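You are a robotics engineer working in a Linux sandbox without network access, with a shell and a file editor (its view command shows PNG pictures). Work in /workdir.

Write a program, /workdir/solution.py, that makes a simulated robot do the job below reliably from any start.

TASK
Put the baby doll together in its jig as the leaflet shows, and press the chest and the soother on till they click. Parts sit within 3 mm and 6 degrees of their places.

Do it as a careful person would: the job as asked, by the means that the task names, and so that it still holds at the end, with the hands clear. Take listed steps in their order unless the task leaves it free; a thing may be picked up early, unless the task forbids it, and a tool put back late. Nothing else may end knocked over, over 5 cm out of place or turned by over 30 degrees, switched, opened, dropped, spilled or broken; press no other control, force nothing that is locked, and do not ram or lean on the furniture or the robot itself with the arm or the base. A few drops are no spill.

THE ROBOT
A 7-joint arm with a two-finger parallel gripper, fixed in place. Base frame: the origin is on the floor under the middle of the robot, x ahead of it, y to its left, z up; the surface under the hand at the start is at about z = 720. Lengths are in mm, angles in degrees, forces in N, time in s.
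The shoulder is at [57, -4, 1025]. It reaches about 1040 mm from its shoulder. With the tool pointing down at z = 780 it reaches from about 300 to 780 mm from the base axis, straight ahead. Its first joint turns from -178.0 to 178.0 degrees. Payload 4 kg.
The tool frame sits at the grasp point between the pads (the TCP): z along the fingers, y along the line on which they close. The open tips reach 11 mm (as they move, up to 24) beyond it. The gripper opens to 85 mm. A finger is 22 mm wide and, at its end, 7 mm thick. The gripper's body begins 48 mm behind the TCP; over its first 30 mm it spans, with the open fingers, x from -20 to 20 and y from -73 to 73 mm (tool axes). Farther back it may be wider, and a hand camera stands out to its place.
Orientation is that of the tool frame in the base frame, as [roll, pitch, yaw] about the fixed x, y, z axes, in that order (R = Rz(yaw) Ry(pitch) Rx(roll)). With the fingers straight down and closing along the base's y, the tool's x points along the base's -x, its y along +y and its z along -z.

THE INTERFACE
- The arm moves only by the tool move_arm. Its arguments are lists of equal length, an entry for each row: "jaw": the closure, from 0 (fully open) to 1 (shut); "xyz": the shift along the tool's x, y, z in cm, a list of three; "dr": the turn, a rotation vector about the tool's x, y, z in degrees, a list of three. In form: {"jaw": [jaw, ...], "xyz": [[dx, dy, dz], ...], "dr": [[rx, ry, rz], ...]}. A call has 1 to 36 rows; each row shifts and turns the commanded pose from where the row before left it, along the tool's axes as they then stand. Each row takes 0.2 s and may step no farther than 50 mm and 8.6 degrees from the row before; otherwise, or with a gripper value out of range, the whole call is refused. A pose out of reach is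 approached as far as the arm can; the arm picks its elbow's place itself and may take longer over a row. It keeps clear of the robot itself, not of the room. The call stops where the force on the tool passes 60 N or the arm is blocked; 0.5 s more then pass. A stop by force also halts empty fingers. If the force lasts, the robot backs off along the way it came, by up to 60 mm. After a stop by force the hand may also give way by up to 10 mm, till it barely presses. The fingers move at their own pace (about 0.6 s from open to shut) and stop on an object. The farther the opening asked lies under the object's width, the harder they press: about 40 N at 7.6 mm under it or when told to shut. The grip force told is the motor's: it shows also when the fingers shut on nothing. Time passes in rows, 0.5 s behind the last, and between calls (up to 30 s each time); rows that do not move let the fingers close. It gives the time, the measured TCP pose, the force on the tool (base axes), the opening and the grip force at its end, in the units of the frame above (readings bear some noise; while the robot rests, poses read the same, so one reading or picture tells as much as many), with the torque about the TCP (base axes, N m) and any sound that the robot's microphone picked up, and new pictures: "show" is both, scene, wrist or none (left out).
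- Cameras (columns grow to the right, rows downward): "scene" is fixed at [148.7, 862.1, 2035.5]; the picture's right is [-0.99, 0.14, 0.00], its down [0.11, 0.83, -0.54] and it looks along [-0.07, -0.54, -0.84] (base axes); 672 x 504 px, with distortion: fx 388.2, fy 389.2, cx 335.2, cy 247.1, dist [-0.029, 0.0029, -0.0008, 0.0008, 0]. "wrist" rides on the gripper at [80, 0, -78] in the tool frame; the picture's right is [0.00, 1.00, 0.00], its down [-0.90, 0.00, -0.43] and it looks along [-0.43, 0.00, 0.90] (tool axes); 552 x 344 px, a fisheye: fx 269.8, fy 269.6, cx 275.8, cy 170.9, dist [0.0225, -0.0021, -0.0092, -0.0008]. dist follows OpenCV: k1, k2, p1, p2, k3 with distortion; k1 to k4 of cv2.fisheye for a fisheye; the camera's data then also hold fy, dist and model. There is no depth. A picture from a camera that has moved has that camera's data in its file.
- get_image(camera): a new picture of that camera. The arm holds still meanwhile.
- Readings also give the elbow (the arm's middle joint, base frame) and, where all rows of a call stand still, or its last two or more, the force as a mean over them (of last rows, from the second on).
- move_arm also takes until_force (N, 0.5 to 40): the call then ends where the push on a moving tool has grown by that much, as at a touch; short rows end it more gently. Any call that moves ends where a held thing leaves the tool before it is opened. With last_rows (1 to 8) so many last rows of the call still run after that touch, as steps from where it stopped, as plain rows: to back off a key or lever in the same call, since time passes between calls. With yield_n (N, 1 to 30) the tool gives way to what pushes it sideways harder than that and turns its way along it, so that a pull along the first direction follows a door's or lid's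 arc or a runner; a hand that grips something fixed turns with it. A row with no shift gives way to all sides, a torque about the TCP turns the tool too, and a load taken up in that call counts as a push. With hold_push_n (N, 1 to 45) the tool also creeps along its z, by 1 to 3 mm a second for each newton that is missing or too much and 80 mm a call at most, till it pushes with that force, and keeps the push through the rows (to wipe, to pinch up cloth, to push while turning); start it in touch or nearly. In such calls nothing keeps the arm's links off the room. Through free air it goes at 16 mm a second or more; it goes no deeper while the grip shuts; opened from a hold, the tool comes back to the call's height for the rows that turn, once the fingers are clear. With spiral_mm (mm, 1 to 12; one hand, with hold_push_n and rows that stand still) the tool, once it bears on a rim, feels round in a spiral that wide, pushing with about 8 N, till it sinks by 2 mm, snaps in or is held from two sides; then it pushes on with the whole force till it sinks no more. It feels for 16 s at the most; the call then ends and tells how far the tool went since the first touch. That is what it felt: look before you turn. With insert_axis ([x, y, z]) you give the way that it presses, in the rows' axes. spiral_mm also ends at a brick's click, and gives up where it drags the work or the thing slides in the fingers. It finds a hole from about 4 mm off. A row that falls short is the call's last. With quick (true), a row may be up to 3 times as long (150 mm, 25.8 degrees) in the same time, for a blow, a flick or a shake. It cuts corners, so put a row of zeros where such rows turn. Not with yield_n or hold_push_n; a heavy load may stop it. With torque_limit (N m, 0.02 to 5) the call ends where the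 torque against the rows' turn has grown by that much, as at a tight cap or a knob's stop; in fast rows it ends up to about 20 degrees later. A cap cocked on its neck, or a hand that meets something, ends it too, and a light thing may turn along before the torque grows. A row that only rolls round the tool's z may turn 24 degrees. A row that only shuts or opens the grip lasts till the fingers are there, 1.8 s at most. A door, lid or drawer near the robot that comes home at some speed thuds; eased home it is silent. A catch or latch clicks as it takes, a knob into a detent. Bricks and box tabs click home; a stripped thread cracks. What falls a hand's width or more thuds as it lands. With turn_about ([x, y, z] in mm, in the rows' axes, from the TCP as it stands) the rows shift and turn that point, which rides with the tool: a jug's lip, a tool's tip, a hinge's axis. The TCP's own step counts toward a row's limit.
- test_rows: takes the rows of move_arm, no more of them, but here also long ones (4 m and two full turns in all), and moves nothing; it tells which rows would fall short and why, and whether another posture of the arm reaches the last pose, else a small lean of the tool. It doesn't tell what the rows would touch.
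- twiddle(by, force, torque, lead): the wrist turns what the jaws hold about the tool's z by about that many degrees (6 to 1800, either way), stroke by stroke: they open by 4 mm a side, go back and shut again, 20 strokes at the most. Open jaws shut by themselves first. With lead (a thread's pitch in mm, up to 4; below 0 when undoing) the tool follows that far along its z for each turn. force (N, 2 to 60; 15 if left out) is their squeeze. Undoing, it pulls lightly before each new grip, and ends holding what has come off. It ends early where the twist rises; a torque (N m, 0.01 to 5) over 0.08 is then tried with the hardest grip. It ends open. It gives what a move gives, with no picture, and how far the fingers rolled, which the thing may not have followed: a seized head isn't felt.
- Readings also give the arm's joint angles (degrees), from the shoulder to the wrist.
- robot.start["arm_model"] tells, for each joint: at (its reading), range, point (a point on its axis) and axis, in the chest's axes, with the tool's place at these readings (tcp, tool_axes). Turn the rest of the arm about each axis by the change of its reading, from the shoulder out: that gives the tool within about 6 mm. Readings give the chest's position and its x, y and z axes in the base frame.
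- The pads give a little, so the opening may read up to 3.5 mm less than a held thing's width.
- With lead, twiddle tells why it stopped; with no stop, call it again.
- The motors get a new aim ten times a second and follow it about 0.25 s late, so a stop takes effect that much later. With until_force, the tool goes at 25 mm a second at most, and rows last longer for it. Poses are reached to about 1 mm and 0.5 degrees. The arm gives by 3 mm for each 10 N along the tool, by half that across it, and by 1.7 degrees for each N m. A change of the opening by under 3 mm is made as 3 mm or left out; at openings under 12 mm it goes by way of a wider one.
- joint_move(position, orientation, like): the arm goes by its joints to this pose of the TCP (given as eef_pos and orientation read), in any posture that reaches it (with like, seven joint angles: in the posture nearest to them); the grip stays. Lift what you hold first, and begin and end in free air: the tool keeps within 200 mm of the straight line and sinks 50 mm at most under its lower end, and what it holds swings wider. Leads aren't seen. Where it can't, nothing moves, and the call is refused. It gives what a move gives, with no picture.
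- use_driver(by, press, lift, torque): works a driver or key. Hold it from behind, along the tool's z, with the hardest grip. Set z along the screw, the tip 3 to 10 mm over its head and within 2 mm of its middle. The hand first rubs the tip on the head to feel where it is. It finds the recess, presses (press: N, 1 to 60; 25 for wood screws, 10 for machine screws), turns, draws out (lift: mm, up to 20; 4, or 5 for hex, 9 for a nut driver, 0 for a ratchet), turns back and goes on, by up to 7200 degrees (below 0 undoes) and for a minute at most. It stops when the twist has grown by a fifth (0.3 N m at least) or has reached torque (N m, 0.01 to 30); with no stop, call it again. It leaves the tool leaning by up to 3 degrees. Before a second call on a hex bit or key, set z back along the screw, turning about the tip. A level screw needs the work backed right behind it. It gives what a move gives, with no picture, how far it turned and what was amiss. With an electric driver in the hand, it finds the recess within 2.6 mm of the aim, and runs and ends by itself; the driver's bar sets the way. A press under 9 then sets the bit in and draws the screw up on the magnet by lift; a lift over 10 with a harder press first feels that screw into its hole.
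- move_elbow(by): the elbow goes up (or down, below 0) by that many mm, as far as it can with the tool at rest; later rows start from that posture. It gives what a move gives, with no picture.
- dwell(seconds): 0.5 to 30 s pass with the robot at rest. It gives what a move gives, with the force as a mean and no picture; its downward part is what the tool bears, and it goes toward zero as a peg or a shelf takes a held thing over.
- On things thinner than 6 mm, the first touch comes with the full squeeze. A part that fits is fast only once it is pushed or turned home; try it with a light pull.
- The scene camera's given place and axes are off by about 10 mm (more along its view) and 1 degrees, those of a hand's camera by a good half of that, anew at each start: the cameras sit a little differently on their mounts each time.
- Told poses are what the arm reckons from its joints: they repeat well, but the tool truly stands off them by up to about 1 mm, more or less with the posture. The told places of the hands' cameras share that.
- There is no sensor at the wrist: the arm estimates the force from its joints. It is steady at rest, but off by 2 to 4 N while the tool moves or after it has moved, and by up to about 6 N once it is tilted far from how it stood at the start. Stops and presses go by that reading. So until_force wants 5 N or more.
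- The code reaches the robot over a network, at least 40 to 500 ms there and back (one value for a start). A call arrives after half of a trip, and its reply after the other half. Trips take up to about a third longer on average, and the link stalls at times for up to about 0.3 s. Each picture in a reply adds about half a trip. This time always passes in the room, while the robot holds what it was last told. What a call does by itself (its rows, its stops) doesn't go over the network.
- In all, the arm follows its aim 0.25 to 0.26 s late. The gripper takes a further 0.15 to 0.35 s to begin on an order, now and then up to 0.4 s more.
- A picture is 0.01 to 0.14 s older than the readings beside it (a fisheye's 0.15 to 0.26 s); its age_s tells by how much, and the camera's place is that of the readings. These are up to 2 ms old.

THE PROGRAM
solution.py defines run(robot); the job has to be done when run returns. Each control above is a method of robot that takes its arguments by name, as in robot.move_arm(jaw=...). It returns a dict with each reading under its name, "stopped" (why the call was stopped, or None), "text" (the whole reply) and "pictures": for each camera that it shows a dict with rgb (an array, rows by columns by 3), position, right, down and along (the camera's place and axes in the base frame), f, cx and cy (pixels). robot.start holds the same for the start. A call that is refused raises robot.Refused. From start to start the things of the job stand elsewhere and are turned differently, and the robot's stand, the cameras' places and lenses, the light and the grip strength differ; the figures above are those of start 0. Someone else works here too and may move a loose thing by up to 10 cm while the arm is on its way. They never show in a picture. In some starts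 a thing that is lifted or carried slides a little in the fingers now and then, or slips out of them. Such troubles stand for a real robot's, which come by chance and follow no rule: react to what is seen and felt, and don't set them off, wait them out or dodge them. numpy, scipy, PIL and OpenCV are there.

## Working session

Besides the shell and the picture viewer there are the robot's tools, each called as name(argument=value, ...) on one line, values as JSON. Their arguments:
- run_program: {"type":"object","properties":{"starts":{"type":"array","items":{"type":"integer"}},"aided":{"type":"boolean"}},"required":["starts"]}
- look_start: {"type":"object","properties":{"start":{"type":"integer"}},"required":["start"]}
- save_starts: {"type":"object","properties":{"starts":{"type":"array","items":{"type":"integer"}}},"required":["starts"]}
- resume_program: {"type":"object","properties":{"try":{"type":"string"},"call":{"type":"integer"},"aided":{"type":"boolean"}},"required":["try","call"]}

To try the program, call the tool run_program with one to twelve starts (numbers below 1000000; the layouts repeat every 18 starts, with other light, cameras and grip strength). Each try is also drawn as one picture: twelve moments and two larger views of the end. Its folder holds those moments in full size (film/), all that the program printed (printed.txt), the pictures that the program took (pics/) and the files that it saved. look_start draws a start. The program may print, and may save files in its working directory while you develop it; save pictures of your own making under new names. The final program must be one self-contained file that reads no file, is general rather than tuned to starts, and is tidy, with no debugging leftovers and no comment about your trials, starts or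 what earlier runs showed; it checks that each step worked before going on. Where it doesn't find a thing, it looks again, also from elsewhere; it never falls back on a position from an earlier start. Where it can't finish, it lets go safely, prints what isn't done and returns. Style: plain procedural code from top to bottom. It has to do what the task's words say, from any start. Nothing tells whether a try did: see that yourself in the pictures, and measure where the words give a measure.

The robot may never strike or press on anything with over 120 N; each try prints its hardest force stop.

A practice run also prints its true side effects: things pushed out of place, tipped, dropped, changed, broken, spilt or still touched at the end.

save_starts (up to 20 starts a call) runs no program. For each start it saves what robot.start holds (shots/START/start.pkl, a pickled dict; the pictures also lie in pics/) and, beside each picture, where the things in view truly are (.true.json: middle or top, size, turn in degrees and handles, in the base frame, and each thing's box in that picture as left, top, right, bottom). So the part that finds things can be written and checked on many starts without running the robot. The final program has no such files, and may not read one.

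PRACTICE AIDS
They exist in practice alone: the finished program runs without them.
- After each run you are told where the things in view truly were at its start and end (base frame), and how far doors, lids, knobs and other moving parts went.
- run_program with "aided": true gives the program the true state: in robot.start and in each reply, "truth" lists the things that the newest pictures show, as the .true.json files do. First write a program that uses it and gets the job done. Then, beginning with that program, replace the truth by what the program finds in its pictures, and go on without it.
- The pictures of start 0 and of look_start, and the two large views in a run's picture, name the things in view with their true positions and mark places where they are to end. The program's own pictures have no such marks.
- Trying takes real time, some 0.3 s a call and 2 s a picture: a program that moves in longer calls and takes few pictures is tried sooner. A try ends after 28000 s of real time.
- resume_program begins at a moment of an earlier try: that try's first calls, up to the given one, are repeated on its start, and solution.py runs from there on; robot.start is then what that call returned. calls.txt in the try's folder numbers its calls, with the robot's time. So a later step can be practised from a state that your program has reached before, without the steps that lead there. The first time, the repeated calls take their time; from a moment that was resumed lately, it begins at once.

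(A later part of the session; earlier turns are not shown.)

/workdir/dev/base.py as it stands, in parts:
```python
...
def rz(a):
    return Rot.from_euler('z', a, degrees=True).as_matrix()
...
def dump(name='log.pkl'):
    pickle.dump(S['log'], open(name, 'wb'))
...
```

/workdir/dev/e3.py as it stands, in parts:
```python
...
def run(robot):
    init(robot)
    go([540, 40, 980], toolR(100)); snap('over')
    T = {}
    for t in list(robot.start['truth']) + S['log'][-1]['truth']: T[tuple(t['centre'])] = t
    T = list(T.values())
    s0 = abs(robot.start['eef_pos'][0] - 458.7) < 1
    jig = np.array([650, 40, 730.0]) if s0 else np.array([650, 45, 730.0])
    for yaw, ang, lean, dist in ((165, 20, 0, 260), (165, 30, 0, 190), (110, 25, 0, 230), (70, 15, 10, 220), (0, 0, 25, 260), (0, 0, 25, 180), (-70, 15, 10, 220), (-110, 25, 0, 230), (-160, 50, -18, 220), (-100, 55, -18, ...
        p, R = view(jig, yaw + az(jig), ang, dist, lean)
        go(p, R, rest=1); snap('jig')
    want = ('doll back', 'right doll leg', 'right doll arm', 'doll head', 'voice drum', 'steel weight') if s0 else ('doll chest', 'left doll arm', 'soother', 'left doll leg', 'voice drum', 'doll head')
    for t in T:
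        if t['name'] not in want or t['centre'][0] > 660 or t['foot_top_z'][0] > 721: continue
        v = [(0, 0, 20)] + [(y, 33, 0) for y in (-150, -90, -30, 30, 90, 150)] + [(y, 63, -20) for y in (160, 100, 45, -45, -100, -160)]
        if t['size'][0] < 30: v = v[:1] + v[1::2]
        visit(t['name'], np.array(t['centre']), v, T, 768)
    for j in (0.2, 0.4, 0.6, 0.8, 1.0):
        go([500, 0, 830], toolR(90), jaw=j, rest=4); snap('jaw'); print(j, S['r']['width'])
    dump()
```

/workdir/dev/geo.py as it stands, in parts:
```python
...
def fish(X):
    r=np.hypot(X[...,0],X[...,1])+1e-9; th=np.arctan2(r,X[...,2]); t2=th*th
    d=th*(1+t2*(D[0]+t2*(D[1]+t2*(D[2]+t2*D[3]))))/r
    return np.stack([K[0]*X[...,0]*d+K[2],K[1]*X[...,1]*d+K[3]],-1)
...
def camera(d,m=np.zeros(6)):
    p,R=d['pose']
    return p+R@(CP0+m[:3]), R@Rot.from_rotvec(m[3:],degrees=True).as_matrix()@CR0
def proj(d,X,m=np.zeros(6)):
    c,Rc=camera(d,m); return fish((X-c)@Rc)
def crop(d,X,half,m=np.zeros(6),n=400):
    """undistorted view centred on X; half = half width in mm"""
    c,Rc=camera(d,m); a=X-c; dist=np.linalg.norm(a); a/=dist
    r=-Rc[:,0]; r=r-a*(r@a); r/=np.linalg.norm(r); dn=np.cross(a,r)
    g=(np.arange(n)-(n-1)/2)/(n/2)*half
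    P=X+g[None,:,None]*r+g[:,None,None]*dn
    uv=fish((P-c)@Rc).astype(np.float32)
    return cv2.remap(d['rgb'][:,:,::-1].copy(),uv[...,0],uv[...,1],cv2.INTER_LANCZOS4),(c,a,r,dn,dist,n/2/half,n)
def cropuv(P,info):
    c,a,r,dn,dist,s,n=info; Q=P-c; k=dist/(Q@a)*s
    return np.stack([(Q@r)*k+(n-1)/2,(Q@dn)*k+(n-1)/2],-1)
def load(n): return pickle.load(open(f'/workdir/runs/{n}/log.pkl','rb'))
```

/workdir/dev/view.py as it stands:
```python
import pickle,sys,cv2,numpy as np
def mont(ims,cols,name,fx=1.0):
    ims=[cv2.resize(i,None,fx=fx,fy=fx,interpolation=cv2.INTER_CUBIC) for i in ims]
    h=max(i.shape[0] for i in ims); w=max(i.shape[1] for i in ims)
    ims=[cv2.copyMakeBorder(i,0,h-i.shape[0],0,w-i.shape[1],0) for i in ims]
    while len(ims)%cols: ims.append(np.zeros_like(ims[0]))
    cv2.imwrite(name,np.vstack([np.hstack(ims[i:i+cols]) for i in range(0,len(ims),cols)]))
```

View /workdir/v1.png

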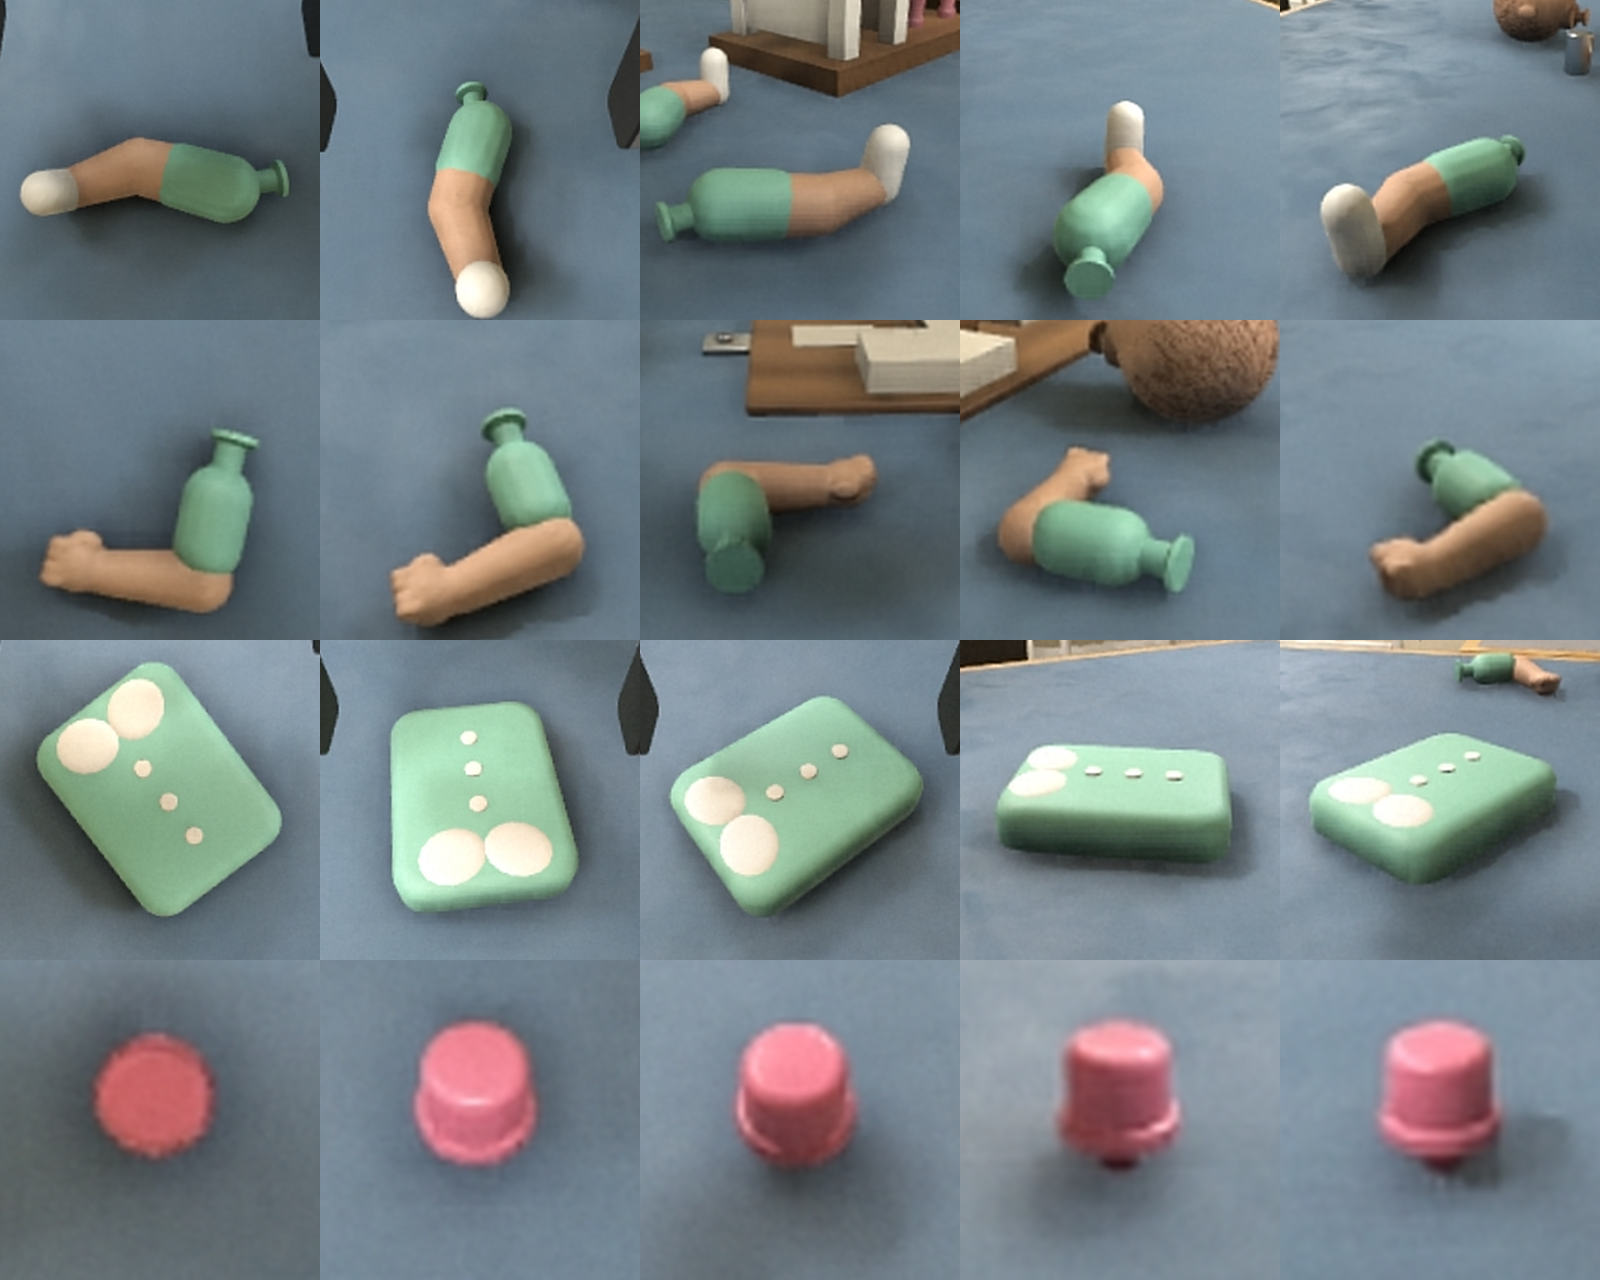

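View /workdir/v2.png

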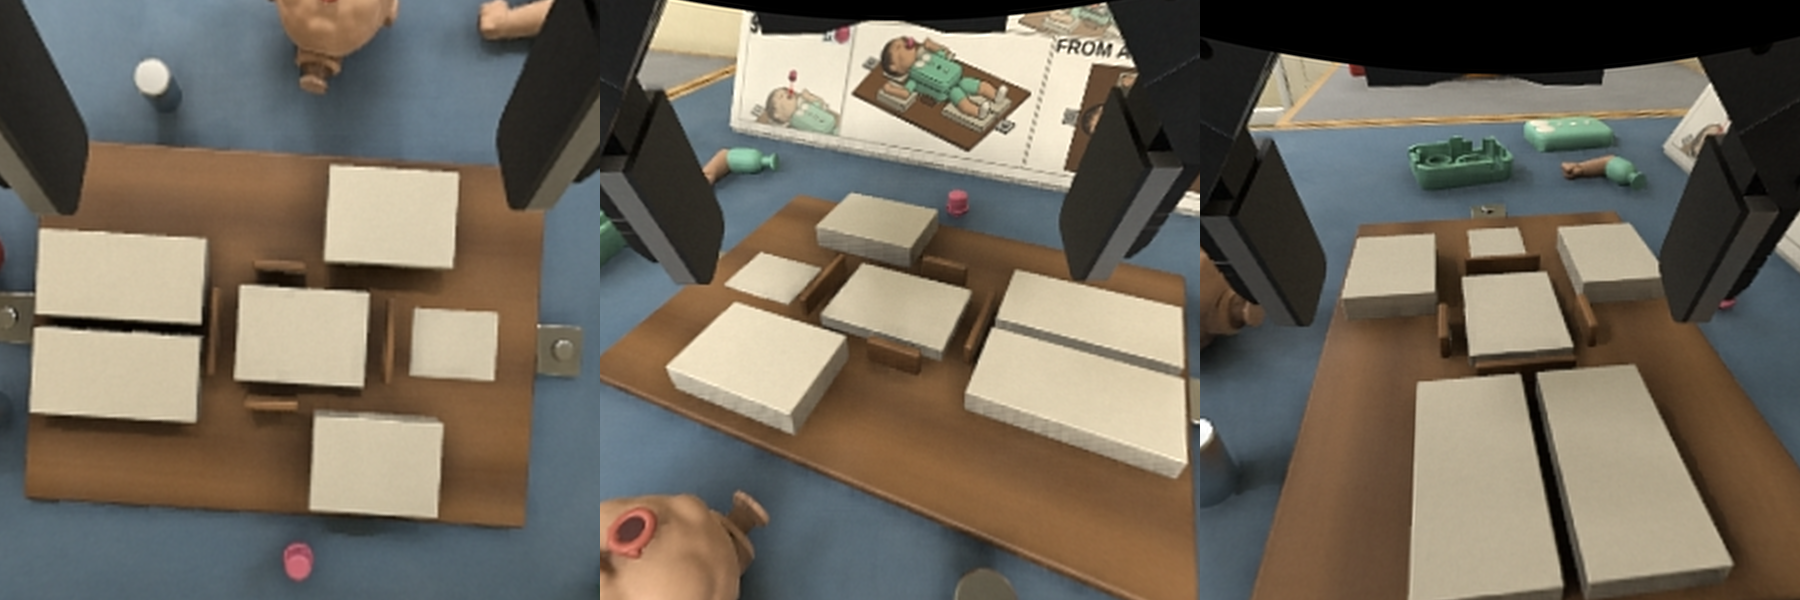

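```bash
cd /workdir/dev; cat > cf.py <<'E'
from geo import *
from scipy.spatial import ConvexHull
from scipy.optimize import least_squares
F=269.7
def box(x0,x1,y0,y1,z0,z1): return np.array([(x,y,z) for x in (x0,x1) for y in (y0,y1) for z in (z0,z1)],float)
def ball(c,r,n=200):
    k=np.arange(n)+0.5; z=1-2*k/n; a=k*np.pi*(3-5**.5); s=np.sqrt(1-z*z)
    return np.array(c,float)+np.c_[s*np.cos(a),s*np.sin(a),z]*r
def lathe(o,axis,prof,n=28):
    a=np.arange(n)*2*np.pi/n; ax=np.eye(3)[axis]; u=np.eye(3)[(axis+1)%3]; v=np.eye(3)[(axis+2)%3]
    return np.vstack([np.array(o,float)+ax*h+r*(np.outer(np.cos(a),u)+np.outer(np.sin(a),v)) for h,r in prof])
def slab(hx,hy,rad,prof):
    a=np.radians(np.linspace(0,90,7)); out=[]
    for z,ins in prof:
        for sx in (-1,1):
            for sy in (-1,1):
                out.append(np.c_[sx*(hx-rad+(rad-ins)*np.cos(a)),sy*(hy-rad+(rad-ins)*np.sin(a)),np.full(7,z)])
    return np.vstack(out)
CL={'table':(-.26,.24,.1),'green':(-.5,-.22,.17),'skin':(.3,-.3,.14),'wood':(.42,-.58,.16),'cream':(.05,-.12,.09),'red':(1.2,-.3,.4),'pink':(.85,.25,.3),'lip':(.75,-.1,.25),'black':(0,0,.25),'steel':(0,-.05,.15)}
def prep(d):
    if 'img' not in d:
        im=d['rgb'].astype(np.float32)
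        l=np.log(im[::4,::4].reshape(-1,3)+6); ab=np.c_[l[:,0]-l[:,1],l[:,2]-l[:,1]]
        s=(abs(ab[:,0]+.25)<.2)&(abs(ab[:,1]-.25)<.17); m=np.median(ab[s],0)
        d['img']=im*np.exp([-.25-m[0],0,.23-m[1]]).astype(np.float32)
    return d['img']
def like(c,cls):
    l=np.log(np.maximum(c,0)+6); a,b,s=CL[cls]
    if cls=='black': return 1/(1+np.exp((c.mean(-1)-55)/8))
    return 1/(1+(((l[...,0]-l[...,1]-a)**2+(l[...,2]-l[...,1]-b)**2)/(s*s*1.5))**2)
def planes(V):
    return np.unique(np.round(ConvexHull(V).equations,4),axis=0)
def hit(eq,c,rays):
    den=rays@eq[:,:3].T; num=-(eq[:,:3]@c+eq[:,3]); t=num/np.where(abs(den)<1e-9,1e-9,den)
    tin=np.where(den<0,t,-np.inf).max(1); tout=np.where(den>=0,t,np.inf).min(1)
    return np.where((tin<tout)&(tin>0),tin,np.inf)
def outline(V,c,gap=2.5):
    Q=V-c; a=Q.mean(0); a/=np.linalg.norm(a); u=np.cross(a,[.3,.5,.81]); u/=np.linalg.norm(u); w=np.cross(a,u)
    uv=np.c_[Q@u,Q@w]/np.maximum(Q@a,1)[:,None]*F
    i=cv2.convexHull(uv.astype(np.float32),returnPoints=False)[:,0]; j=np.roll(i,-1)
    ln=np.linalg.norm(uv[j]-uv[i],axis=1); cs=np.r_[0,np.cumsum(ln)]
    s=np.arange(gap/2,cs[-1],gap); k=np.searchsorted(cs,s)-1; t=(s-cs[k])/ln[k]
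    N=np.cross(Q[j[k]],Q[i[k]]); N/=np.linalg.norm(N,axis=1)[:,None]
    N*=-np.sign(N@a)[:,None]
    return i[k],j[k],t,N
def edges(d,m,pieces,eqs,L,gap=2.5):
    """pieces in world; returns per piece (i,j,t,N_cam(observed plane),w)"""
    img=prep(d); c,Rc=camera(d,m); out=[]
    for k,(V,cls) in enumerate(pieces):
        if cls is None: continue
        i,j,t,N=outline(V,c,gap)
        X=V[i]+(V[j]-V[i])*t[:,None]-c; dist=np.linalg.norm(X,axis=1); v=X/dist[:,None]
        uv=fish(v@Rc); ok=(uv[:,0]>8)&(uv[:,0]<543)&(uv[:,1]>8)&(uv[:,1]<335)&(np.hypot(uv[:,0]-276,uv[:,1]-171)<285)
        for q,(W,c2) in enumerate(pieces):
            if q==k or not ok.any(): continue
            for off in (0.3,2.5):
                h=hit(eqs[q],c,v[ok]+N[ok]*off/F)
                ok[ok]=~((h<dist[ok]-.3)|((c2==cls)&np.isfinite(h)))
        i,j,t,N,v=i[ok],j[ok],t[ok],N[ok],v[ok]
        if not len(i): continue
        s=np.arange(-L-3,L+3.1,.5)
        uv=fish((v[:,None]+N[:,None]*s[None,:,None]/F)@Rc).astype(np.float32)
        C=cv2.remap(img,uv[...,0],uv[...,1],cv2.INTER_CUBIC)
        g=C[:,2:]-C[:,:-2]; gm=g.mean(-1,keepdims=True); g=np.sqrt((gm[...,0]**2)+4*((g-gm)**2).mean(-1)); g=cv2.blur(g,(3,1))
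        lk=cv2.blur(like(C,cls).astype(np.float32),(3,1))
        gg=g[:,4:-4]; pk=(gg>=g[:,3:-5])&(gg>g[:,5:-3])
        gate=lk[:,1:-9]*(1-.9*lk[:,9:-1]); ss=s[5:-5]
        sc=np.minimum(gg,25)*pk*gate/(1+(ss/L)**2)
        b=sc.argmax(1); r=np.arange(len(b)); y0,y1,y2=g[r,b+3],g[r,b+4],g[r,b+5]
        e=ss[b]+.25*(y0-y2)/np.minimum(y0-2*y1+y2,-1e-6)
        good=(gate[r,b]>.2)&(y1>5)&pk[r,b]
        No=N-v*e[:,None]/F
        out.append((k,i[good],j[good],t[good],(No@Rc)[good],len(good)))
    return out
def solve(views,build,P,free,Ls=(10,6,4,3,2.5),gap=2.5,prior={},verbose=True,occ=None):
    """P: dict of params incl. 'm' mount. build(P,d)->pieces in world"""
    def pack(P): return np.concatenate([np.atleast_1d(P[k]) for k in free]).astype(float)
    def unpack(x):
        Q=dict(P); o=0
        for k in free:
            n=np.size(P[k]); Q[k]=x[o:o+n].reshape(np.shape(P[k])) if np.ndim(P[k]) else x[o]; o+=n
        return Q
    x00=pack(P); sg=np.concatenate([np.broadcast_to(prior.get(k,5.),np.shape(P[k])).ravel() for k in free])
    def world(Q):
        cache={}; out=[]
        for d in views:
            key=d.get('key',0)
            if key not in cache: cache[key]=build(Q,d)
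            out.append(cache[key])
        return out
    for L in Ls:
        Ws=world(P); E=[]; ec={}
        for d,W in zip(views,Ws):
            if id(W) not in ec: ec[id(W)]=[planes(V) for V,_ in W]
            ex=occ(d) if occ else []
            E.append(edges(d,P[d.get('mk','m')],W+[(V,None) for V in ex],ec[id(W)]+[planes(V) for V in ex],L,gap))
        def res(x,split=False):
            Q=unpack(x); o=[]
            for n,(d,W,e) in enumerate(zip(views,world(Q),E)):
                c,Rc=camera(d,Q[d.get('mk','m')]); oo=[np.zeros(0)]
                if 'dv' in Q: c=c+Q['dv'][n]
                for k,i,j,t,N,_ in e:
                    V=W[k][0]; X=(V[i]+(V[j]-V[i])*t[:,None]-c)@Rc
                    oo.append((X*N).sum(1)/np.linalg.norm(X,axis=1)*F)
                o.append(np.concatenate(oo))
            return o if split else np.concatenate(o)
        x=pack(P)
        for it in range(2):
            r=res(x); J=np.array([(res(x+np.eye(len(x))[k]*.01)-r)/.01 for k in range(len(x))]).T
            dx=np.zeros(len(x))
            for _ in range(6):
                w=1/(1+((r+J@dx)/(L/5))**2)
                dx=-np.linalg.solve((J.T*w)@J+np.diag(1/sg**2),(J.T*w)@r+(x-x00)/sg**2)
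            x=x+dx
        P=unpack(x)
    rr=res(x,True)
    if verbose: print('med abs px',[round(float(np.median(abs(r))),2) if len(r) else None for r in rr],'found',[f"{sum(len(e[1]) for e in ee)}/{sum(e[5] for e in ee)}" for ee in E])
    return P
def show(P,keys): 
    for k in keys: print(' ',k,np.round(P[k],2).tolist())
def overlay(d,m,pieces,X,half,n=500,dv=0):
    im,info=crop(d,np.array(X,float),half,m,n); c=info[0]; eqs=[planes(V) for V,_ in pieces]
    for k,(V,cls) in enumerate(pieces):
        V=V-dv
        i,j,t,N=outline(V,c,1.2); Pt=V[i]+(V[j]-V[i])*t[:,None]; dist=np.linalg.norm(Pt-c,axis=1); v=(Pt-c)/dist[:,None]; ok=np.ones(len(i),bool)
        for q in range(len(pieces)):
            if q!=k: ok&=~(hit(eqs[q],c+dv,v+N*.3/F)<dist-.3)
        for p in cropuv(Pt[ok],info): 
            if 0<=p[0]<n-1 and 0<=p[1]<n-1: im[int(round(p[1])),int(round(p[0]))]=(0,0,255) if cls not in('red','pink','lip') else (0,255,255)
    return im
def put(pieces,T):
    R=rz(T[3]) if len(T)==4 else rz(T[3])@Rot.from_rotvec([T[4],T[5],0],degrees=True).as_matrix()
    return [(V@R.T+T[:3],c) for V,c in pieces]
def finger_occ(d):
    p,R=d['pose']; w=d['width']/2; e=11+np.sqrt(57.5**2-(w-5.5)**2)-44; o=[]
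    for s in (-1,1):
        V=np.vstack([box(-12.5,12.5,w-1.5,w+9,e-40,e+1),box(-16,16,w,w+30,e-62,e-38)])*[1,s,1]; o.append(V@R.T+p)
    o.append(box(-21,21,-75,75,-80,-46)@R.T+p)
    return o
E
cat > fj.py <<'E'
from cf import *
def jig(P):
    o=[(box(*P['plx'],-P['ply'],P['ply'],0,P['plz']),'wood'),(box(-P['mid'][0],P['mid'][0],-P['mid'][1],P['mid'][1],P['plz'],P['mid'][2]),'cream'),
       (box(*P['hd'][:2],-P['hd'][2],P['hd'][2],P['plz'],P['hd'][3]),'cream')]
    for s in (-1,1):
        for k in ('ap','lp'): o.append((box(*P[k][:4],P['plz'],P[k][4])*[1,s,1],'cream'))
        o.append((box(*P['fs'][:4],P['plz'],P['fs'][4])*[1,s,1],'wood'))
        o.append((box(*P['fe'][:2],-P['fe'][2],P['fe'][2],P['plz'],P['fe'][3])*[s,1,1],'wood'))
    return o
if __name__=='__main__':
    L=load('005_start0'); V=[d for d in L if d['tag']=='jig']
    M=load('005_start15'); V2=[d for d in M if d['tag']=='jig']
    P=dict(m=np.array([0,0,0,0,0,0.]),T=np.array([650,35,720,-90.]),plx=np.array([-110,124.]),ply=82.,plz=5.,mid=np.array([30,22,12.]),hd=np.array([-90,-50,16,7.]),
      ap=np.array([-63,-7,36,80,20.]),lp=np.array([44,120,2,43,17.]),fs=np.array([-6,18,30,33,17.]),fe=np.array([39,42,20,17.]))
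    B=lambda P,d: put(jig(P),np.r_[P['xy'][:2],720,P['xy'][2]])
    P['xy']=np.array([650,35,-90.])
    P=solve(V,B,P,['m','xy'],Ls=(20,14,10,6),gap=5,occ=finger_occ); show(P,['m','xy'])
    fr=['m','xy','plx','ply','plz','mid','hd','ap','lp']
    P=solve(V,B,P,fr,Ls=(10,6,4,3,2.5),gap=4,occ=finger_occ); show(P,fr)
    pickle.dump(P,open('jig0.pkl','wb'))
    mont([overlay(V[i],P['m'],B(P,0),[650,35,730],90,n=620) for i in (5,8,9)],3,'../v1.png')
E
time python3 fj.py
```

```text
med abs px [0.88, 1.05, 0.9, 0.78, 0.79, 1.1, 0.8, 0.98, 0.78, 1.43] found ['141/275', '156/324', '177/313', '173/350', '180/307', '240/402', '182/344', '212/357', '119/262', '123/326']
  m [-8.69, -1.91, -1.07, -0.23, -0.13, 0.2]
  xy [657.42, 43.48, -90.12]
med abs px [0.27, 0.13, 0.11, 0.15, 0.17, 0.17, 0.18, 0.14, 0.16, 0.12] found ['178/356', '179/402', '208/427', '221/486', '218/412', '273/539', '238/467', '234/428', '147/322', '195/461']
  m [-7.8, -0.9, -1.83, -0.14, -0.12, 0.64]
  xy [658.04, 42.92, -90.16]
  plx [-110.0, 121.72]
  ply 84.92
  plz 5.62
  mid [29.82, 21.91, 11.78]
  hd [-91.74, -51.92, 15.95, 6.15]
  ap [-65.68, -8.16, 35.06, 77.67, 18.5]
  lp [45.95, 121.48, 3.06, 41.85, 15.49]
real	0m2.333s
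user	0m2.924s
sys	0m0.257s
```

View /workdir/v1.png

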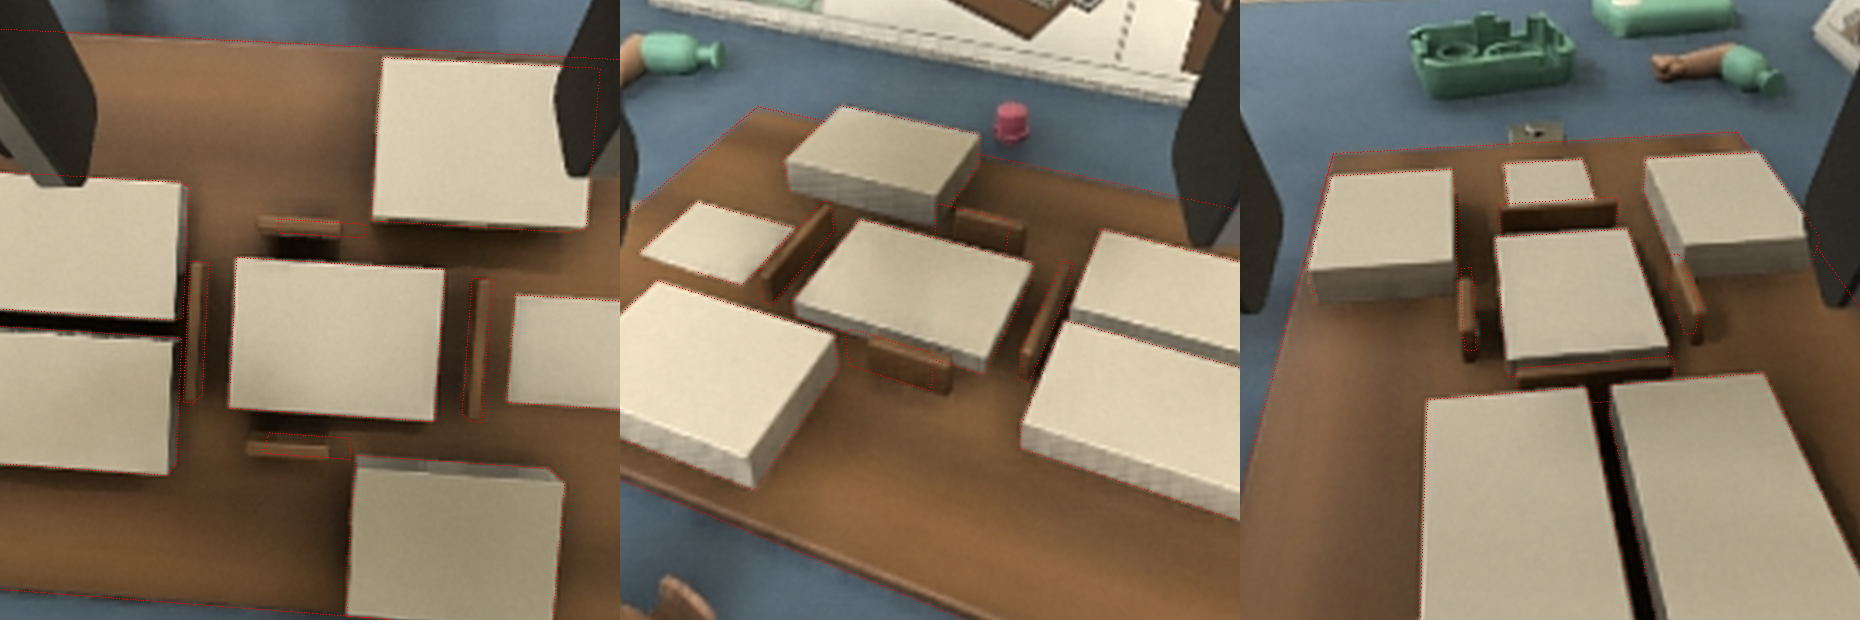

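```bash
cd /workdir/dev; cat > t1.py <<'E'
from fj import *
P=pickle.load(open('jig0.pkl','rb'))
L=load('005_start0'); V=[d for d in L if d['tag']=='jig']
M=load('005_start15'); V2=[d for d in M if d['tag']=='jig']
def ab(d,X,m):
    uv=proj(d,np.array(X,float),m); c=prep(d)[int(uv[1])-1:int(uv[1])+2,int(uv[0])-1:int(uv[0])+2].mean((0,1)); l=np.log(c+6); return [round(float(x),2) for x in (l[0]-l[1],l[2]-l[1],c[1])]
for X in ([600,0,725],[720,0,725],[657,43,732],[657,43+70,726]): print([ab(d,X,P['m']) for d in V[::2]])
E
python3 t1.py
```

```text
[[0.24, -0.27, 86.11], [0.22, -0.26, 89.44], [0.2, -0.19, 91.56], [0.18, -0.18, 90.11], [0.24, -0.3, 85.33]]
[[0.24, -0.32, 82.11], [0.24, -0.31, 84.0], [0.25, -0.31, 80.22], [0.23, -0.31, 84.44], [0.22, -0.29, 71.78]]
[[-0.03, -0.01, 195.89], [-0.04, -0.01, 199.44], [-0.03, -0.01, 200.0], [-0.03, -0.01, 191.89], [-0.02, -0.04, 180.33]]
[[-0.02, -0.01, 186.67], [-0.03, -0.0, 186.33], [-0.03, -0.0, 200.22], [-0.03, -0.0, 207.56], [-0.03, -0.01, 208.67]]
```

```bash
cd /workdir/dev; cat > t1.py <<'E'
from fj import *
import matplotlib
E
cat > t1.py <<'E'
from fj import *
ims=[]
for s in (0,1,5,9,13,16):
    d=pickle.load(open(f'../shots/{s}/start.pkl','rb'))['pictures']['wrist']
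    im=cv2.GaussianBlur(prep(d),(0,0),.7); l=np.log(im+6); a=l[...,0]-l[...,1]; b=l[...,2]-l[...,1]
    o=np.full((400,600,3),40,np.uint8)
    for g in np.arange(-1,1.6,.25):
        cv2.line(o,(int(200+g*250),0),(int(200+g*250),399),(90,90,90) if abs(g)>.01 else (160,160,160)); cv2.line(o,(0,int(150-g*250)),(599,int(150-g*250)),(90,90,90) if abs(g)>.01 else (160,160,160))
    gr=np.hypot(cv2.Sobel(a,5,1,0),cv2.Sobel(a,5,0,1))+np.hypot(cv2.Sobel(b,5,1,0),cv2.Sobel(b,5,0,1))
    k=(im.mean(-1)>45)&(gr<.5)
    o[np.clip(150-b[k]*250,0,399).astype(int),np.clip(200+a[k]*250,0,599).astype(int)]=d['rgb'][k][:,::-1]
    ims.append(o); print(s, np.round(d['img'][100,276]/d['rgb'][100,276],2), d['rgb'][100,276])
mont(ims,3,'../v1.png')
E
python3 t1.py
```

```text
0 [0.92 1.   1.14] [100 118 132]
1 [0.92 1.   1.16] [61 52 29]
5 [0.95 1.   1.11] [66 84 95]
9 [0.89 1.   1.12] [123 133 139]
13 [0.93 1.   1.04] [204 163 141]
16 [0.87 1.   1.13] [ 80  93 104]
```

View /workdir/v1.png

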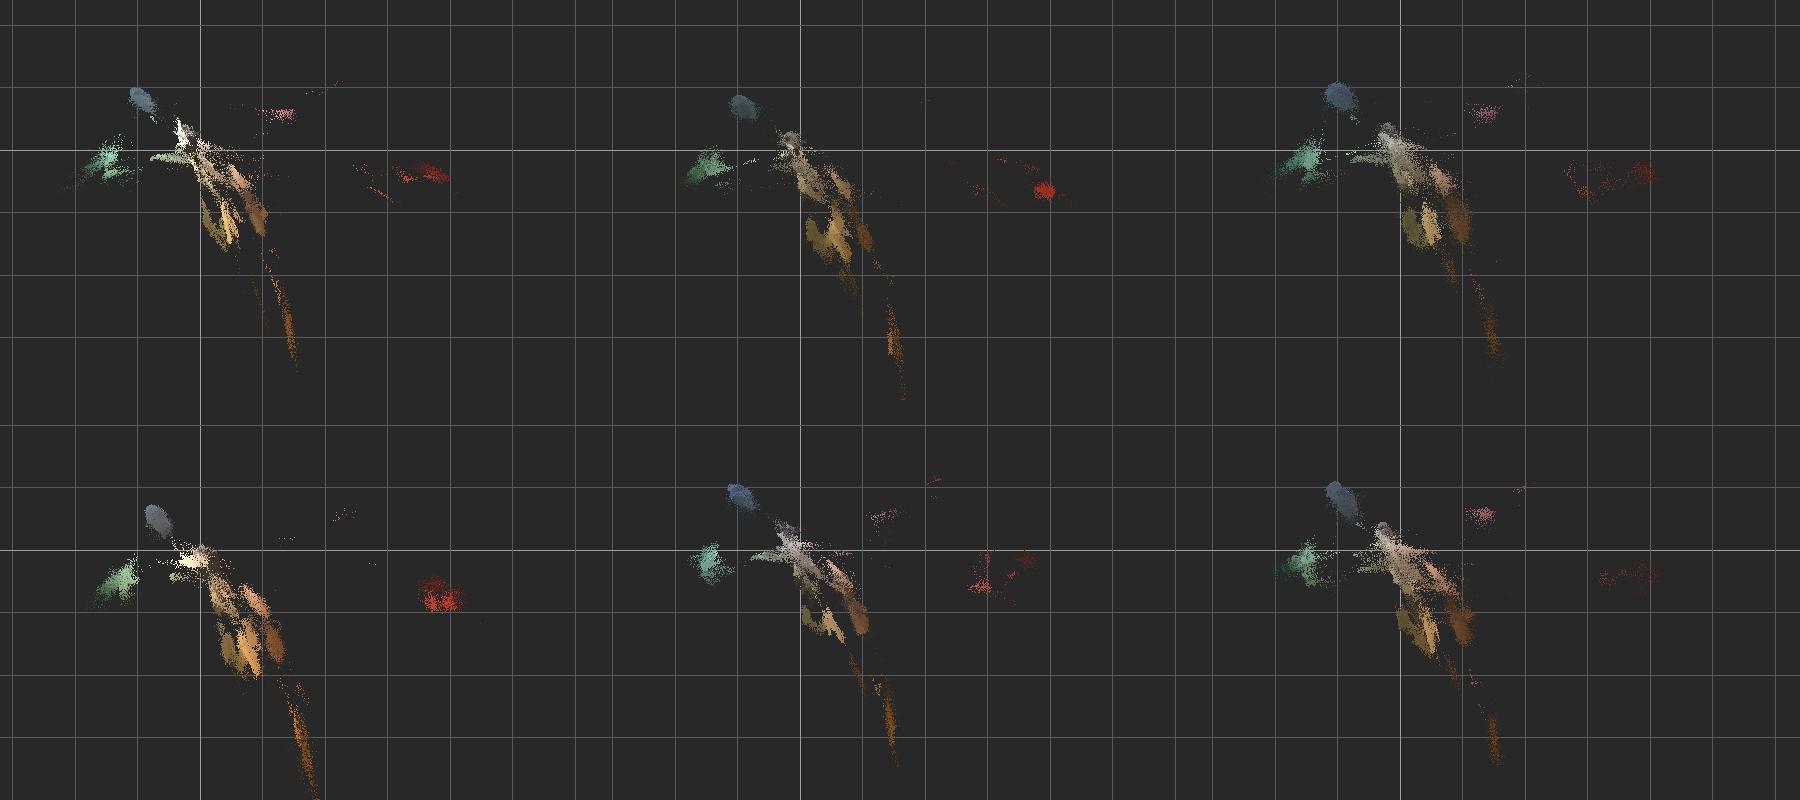

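```bash
cd /workdir/dev; python3 - <<'E'
import re
s=open('cf.py').read()
s=re.sub(r"CL=\{.*\}\n","CL={'table':(-.22,.22,.08),'green':(-.36,-.05,.15),'skin':(.19,-.12,.11),'wood':(.27,-.27,.12),'cream':(0.01,-.02,.08),'red':(.85,-.1,.3),'pink':(.42,.16,.2),'lip':(.5,0,.18),'black':(0,0,.25),'steel':(0,0,.12)}\n",s)
s=s.replace("""        s=(abs(ab[:,0]+.25)<.2)&(abs(ab[:,1]-.25)<.17); m=np.median(ab[s],0)
        d['img']=im*np.exp([-.25-m[0],0,.23-m[1]])""","""        m=np.array([-.17,.14])
        for w in (.14,.1,.07,.07): m=np.median(ab[np.linalg.norm(ab-m,axis=1)<w],0)
        d['img']=im*np.exp([-.235-m[0],0,.235-m[1]])""")
open('cf.py','w').write(s)
E
cat > fp.py <<'E'
from fj import *
import sys
L=load('005_start0'); M=load('005_start15')
for d in M: d['mk']='m2'; d['key']=1
def V(L,tag): return [d for d in L if d['tag']==tag]
P=pickle.load(open('jig0.pkl','rb')); P['m2']=np.zeros(6); P['xy2']=np.array([655,40,-90.]); P['z']=720.; P['z2']=720.
B=lambda P,d: put(jig(P),np.r_[P['xy2'][:2],P['z2'],P['xy2'][2]] if d.get('key') else np.r_[P['xy'][:2],P['z'],P['xy'][2]])
P=solve(V(M,'jig'),B,P,['m2','xy2'],Ls=(30,20,14,10,6),gap=5,occ=finger_occ,prior={'xy2':50}); show(P,['m2','xy2'])
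fr=['m','xy','m2','xy2','z','z2','plx','ply','plz','mid','hd','ap','lp']
P=solve(V(L,'jig')+V(M,'jig'),B,P,fr,Ls=(6,4,3,2.5),gap=3,occ=finger_occ); show(P,fr)
fr=['m','xy','m2','xy2','plx','ply','plz','mid','hd','ap','lp']; P['z']=720.; P['z2']=720.
P=solve(V(L,'jig')+V(M,'jig'),B,P,fr,Ls=(6,4,3,2.5),gap=3,occ=finger_occ); show(P,fr)
pickle.dump(P,open('jig1.pkl','wb'))
E
python3 fp.py
```

```text
med abs px [0.38, 0.46, 0.31, 0.3, 0.24, 0.39, 0.32, 0.13, 0.34, 0.28] found ['270/273', '314/319', '324/327', '365/399', '324/335', '386/436', '328/390', '335/351', '263/264', '300/370']
  m2 [3.24, -2.07, -1.32, -0.3, 0.1, -0.63]
  xy2 [657.5, 42.99, -89.72]
med abs px [0.25, 0.18, 0.13, 0.13, 0.15, 0.18, 0.19, 0.12, 0.2, 0.16, 0.28, 0.27, 0.19, 0.2, 0.19, 0.25, 0.27, 0.19, 0.23, 0.22] found ['454/470', '534/543', '564/567', '602/649', '529/578', '662/695', '573/649', '573/600', '442/475', '529/583', '452/459', '524/538', '536/550', '609/668', '535/586', '639/729', '551/680', '590/620', '448/474', '505/581']
  m [-7.57, -0.82, -2.0, -0.16, -0.16, 0.72]
  xy [658.05, 42.92, -90.23]
  m2 [3.18, -1.65, -1.71, -0.31, 0.17, -0.38]
  xy2 [657.57, 42.93, -89.95]
  z 720.76
  z2 720.49
  plx [-111.39, 127.31]
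  ply 85.36
  plz 3.76
  mid [29.8, 21.89, 11.29]
  hd [-91.76, -51.91, 15.95, 5.59]
  ap [-65.62, -8.21, 35.19, 77.65, 18.01]
  lp [46.1, 121.53, 3.09, 41.82, 14.95]
med abs px [0.26, 0.19, 0.13, 0.14, 0.15, 0.18, 0.19, 0.13, 0.26, 0.13, 0.29, 0.3, 0.22, 0.2, 0.18, 0.27, 0.26, 0.19, 0.19, 0.19] found ['455/463', '536/544', '565/567', '603/649', '531/579', '664/695', '576/650', '575/601', '443/475', '527/581', '451/458', '526/541', '537/549', '610/668', '535/586', '638/729', '556/680', '591/621', '450/475', '506/581']
  m [-7.55, -0.78, -1.67, -0.16, -0.19, 0.75]
  xy [658.07, 42.92, -90.25]
  m2 [3.25, -1.65, -1.62, -0.3, 0.14, -0.4]
  xy2 [657.56, 42.91, -89.93]
  plx [-111.26, 127.1]
  ply 85.23
  plz 4.48
  mid [29.78, 21.88, 11.88]
  hd [-91.71, -51.89, 15.94, 6.17]
  ap [-65.6, -8.21, 35.18, 77.62, 18.57]
  lp [46.07, 121.47, 3.09, 41.8, 15.5]
```

```bash
cd /workdir/dev; cat > fp.py <<'E'
from fj import *
import sys
L=load('005_start0'); M=load('005_start15')
for d in M: d['mk']='m2'; d['key']=1
def V(L,tag): return [d for d in L if d['tag']==tag]
J=pickle.load(open('jig1.pkl','rb'))
def cone(a,b): return np.vstack([ball(a[:3],a[3]),ball(b[:3],b[3])])
def tube(a,b,n=28):
    ax=b[:3]-a[:3]; ax/=np.linalg.norm(ax); u=np.cross(ax,[0,0,1.]); u/=np.linalg.norm(u); v=np.cross(ax,u); t=np.arange(n)*2*np.pi/n
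    return b[:3]+b[3]*(np.outer(np.cos(t),u)+np.outer(np.sin(t),v))
def leg(P):
    z=P['pz']; hip=np.r_[P['hip'][:2],z,P['hip'][2]]
    o=[(lathe([0,0,z],0,[(0,P['fl'][0]),(P['fl'][1],P['fl'][0])]),'green'),(lathe([0,0,z],0,[(P['fl'][1],P['nk']),(14,P['nk'])]),'green')]
    o.append((np.vstack([ball(hip[:3],hip[3]),tube(hip,P['cuff'])]),'green'))
    o.append((np.vstack([ball(P['knee'][:3],P['knee'][3]),tube(hip,P['cuff']-[0,0,0,.3])]),'skin'))
    o.append((cone(P['knee'],P['ank']),'skin'))
    o.append((cone(P['heel'],P['toe']),'cream'))
    return o
def arm(P):
    z=P['pz']
    o=[(lathe([0,0,z],1,[(0,P['fl'][0]),(-P['fl'][1],P['fl'][0])]),'green'),(lathe([0,0,z],1,[(-P['fl'][1],P['nk']),(-14,P['nk'])]),'green')]
    o.append((cone(P['sh'],P['sl']),'green'))
    o.append((cone(P['el'],P['wr']),'skin'))
    o.append((ball(P['fist'][:3],P['fist'][3:]),'skin'))
    o.append((ball(P['th'][:3],P['th'][3]),'skin'))
    o.append((cone(P['k1'],P['k2']),'skin'))
    return o
def mir(p): return [(V*[1,-1,1],c) for V,c in p]
def bbox(p):
    A=np.vstack([v for v,_ in p]); print('bbox',np.round(A.min(0),1),np.round(A.max(0),1),'size',np.round(np.ptp(A,axis=0),1)); return (A.min(0)+A.max(0))/2
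def ov(views,P,B,X,h,idx,n=400): return [overlay(views[i],P[views[i].get('mk','m')],B(P,views[i]),X,h,n) for i in idx]
A=lambda *a: np.array(a,float)
def place(c,yaw,off): return np.array(c,float)-(rz(yaw)@np.r_[off,0])[:2]
if __name__=='__main__':
    P=dict(m=J['m'],m2=J['m2'],pz=12.,fl=A(6.5,1.8),nk=4.,hip=A(20,0,12),cuff=A(41,-9,12,10.5),knee=A(50,-13,12,9.5),ank=A(78,-6,10,7),heel=A(80,-6,8,7.5),toe=A(80,-6,23,8),
       a=place([518,-218],-106,[44,-5.5]),b=place([610,-196],-60,[44,5.5]),ya=-106.,yb=-60.)
    B=lambda P,d: put(mir(leg(P)),np.r_[P['b'],720,P['yb']]) if d.get('key') else put(leg(P),np.r_[P['a'],720,P['ya']])
    vs=V(L,'right doll leg')+V(M,'left doll leg')
    P=solve(vs,B,P,['a','b'],Ls=(10,6),occ=finger_occ,verbose=False)
    fr=['a','b','ya','yb','pz','fl','nk','hip','cuff','knee','ank','heel','toe']
    P=solve(vs,B,P,fr,Ls=(6,4,3,2.5,2.5),gap=2,occ=finger_occ,prior={'ya':.05,'yb':.05}); show(P,fr); c=bbox(leg(P))
    print(P['a']+(rz(P['ya'])@c)[:2], P['b']+(rz(P['yb'])@(c*[1,-1,1]))[:2])
    pickle.dump(P,open('leg.pkl','wb'))
    I=ov(vs,P,B,[518,-218,736],52,[0,2,7,10],450)
    P=dict(m=J['m'],m2=J['m2'],pz=9.,fl=A(6.5,1.8),nk=4.,sh=A(0,-19,9,9),sl=A(0,-33,9,8.5),el=A(-1,-43,9,8),wr=A(-29,-45,9,5.5),fist=A(-34,-45,9,6,7,6),th=A(-31,-39,9,3),k1=A(-38,-42,11,3),k2=A(-38,-49,11,3),
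       a=place([487,140],92,[-16,-26]),b=place([445,-11],165,[-16,26]),ya=92.,yb=165.)
    B=lambda P,d: put(mir(arm(P)),np.r_[P['b'],720,P['yb']]) if d.get('key') else put(arm(P),np.r_[P['a'],720,P['ya']])
    vs=V(L,'right doll arm')+V(M,'left doll arm')
    P=solve(vs,B,P,['a','b'],Ls=(10,6),occ=finger_occ,verbose=False)
    fr=['a','b','ya','yb','pz','fl','nk','sh','sl','el','wr','fist','th','k1','k2']
    P=solve(vs,B,P,fr,Ls=(6,4,3,2.5,2.5),gap=2,occ=finger_occ,prior={'ya':.05,'yb':.05,'th':1,'k1':1,'k2':1,'fist':1}); show(P,fr); c=bbox(arm(P))
    print(P['a']+(rz(P['ya'])@c)[:2], P['b']+(rz(P['yb'])@(c*[1,-1,1]))[:2])
    pickle.dump(P,open('arm.pkl','wb'))
    I+=ov(vs,P,B,[487,140,729],40,[0,3,7,10],450)
    mont(I,4,'../v1.png')
E
time python3 fp.py
```

```text
med abs px [0.25, 0.46, 0.79, 0.27, 0.42, 0.58, 0.34, 0.35, 0.27, 0.39, 0.23, 0.24, 0.39, 0.29, 0.3, 0.31, 0.9, 0.44, 0.31, 0.33, 0.31, 0.4, 0.29, 0.23, 0.34, 0.52] found ['242/245', '236/248', '212/245', '219/239', '242/267', '237/253', '250/258', '191/205', '150/168', '176/197', '148/187', '152/179', '188/207', '226/238', '236/251', '205/235', '187/235', '216/240', '225/249', '236/244', '143/163', '167/184', '142/196', '116/178', '160/180', '174/191']
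  a [536.01, -177.46]
  b [582.72, -160.52]
  ya -106.1
  yb -60.09
  pz 11.4
  fl [6.33, 1.96]
  nk 3.92
  hip [20.79, -0.11, 12.25]
  cuff [39.9, -9.01, 9.83, 11.08]
  knee [49.24, -13.06, 9.36, 10.1]
  ank [77.73, -8.8, 6.69, 7.1]
  heel [77.2, -9.04, 6.86, 7.94]
  toe [80.27, -10.1, 22.78, 7.3]
bbox [  0.  -23.1  -1.2] [87.6 12.1 30. ] size [87.6 35.2 31.3]
[ 518.60858325 -218.0061508 ] [ 609.3052787  -195.74799636]
med abs px [0.61, 0.43, 0.29, 0.3, 0.41, 0.28, 0.26, 0.29, 0.24, 0.25, 0.21, 0.34, 0.58, 0.28, 0.42, 0.25, 0.24, 0.19, 0.48, 0.31, 0.33, 0.56, 0.33, 0.46, 0.27, 0.36] found ['154/157', '138/141', '146/146', '149/151', '149/150', '146/151', '144/146', '122/126', '122/124', '126/131', '90/92', '65/92', '92/97', '140/143', '182/182', '175/177', '172/175', '168/173', '131/138', '131/137', '135/137', '132/136', '114/124', '114/115', '122/125', '117/121']
  a [461.08, 153.97]
  b [437.36, 18.21]
  ya 91.96
  yb 164.95
  pz 8.41
  fl [6.34, 1.86]
  nk 3.98
  sh [-0.05, -17.79, 8.39, 9.24]
  sl [0.91, -30.33, 7.98, 9.09]
  el [1.95, -39.36, 7.38, 8.21]
  wr [-31.39, -45.99, 5.06, 5.19]
  fist [-32.38, -44.27, 6.68, 6.39, 7.0, 7.12]
  th [-29.94, -39.01, 7.96, 4.2]
  k1 [-35.98, -40.44, 9.83, 2.83]
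  k2 [-36.26, -48.4, 10.11, 2.48]
bbox [-38.8 -51.2  -1.1] [10.2  0.  17.6] size [48.9 51.2 18.7]
[487.16249982 140.53624502] [444.53652604 -10.23280698]
real	0m7.272s
user	0m9.343s
sys	0m0.212s
```

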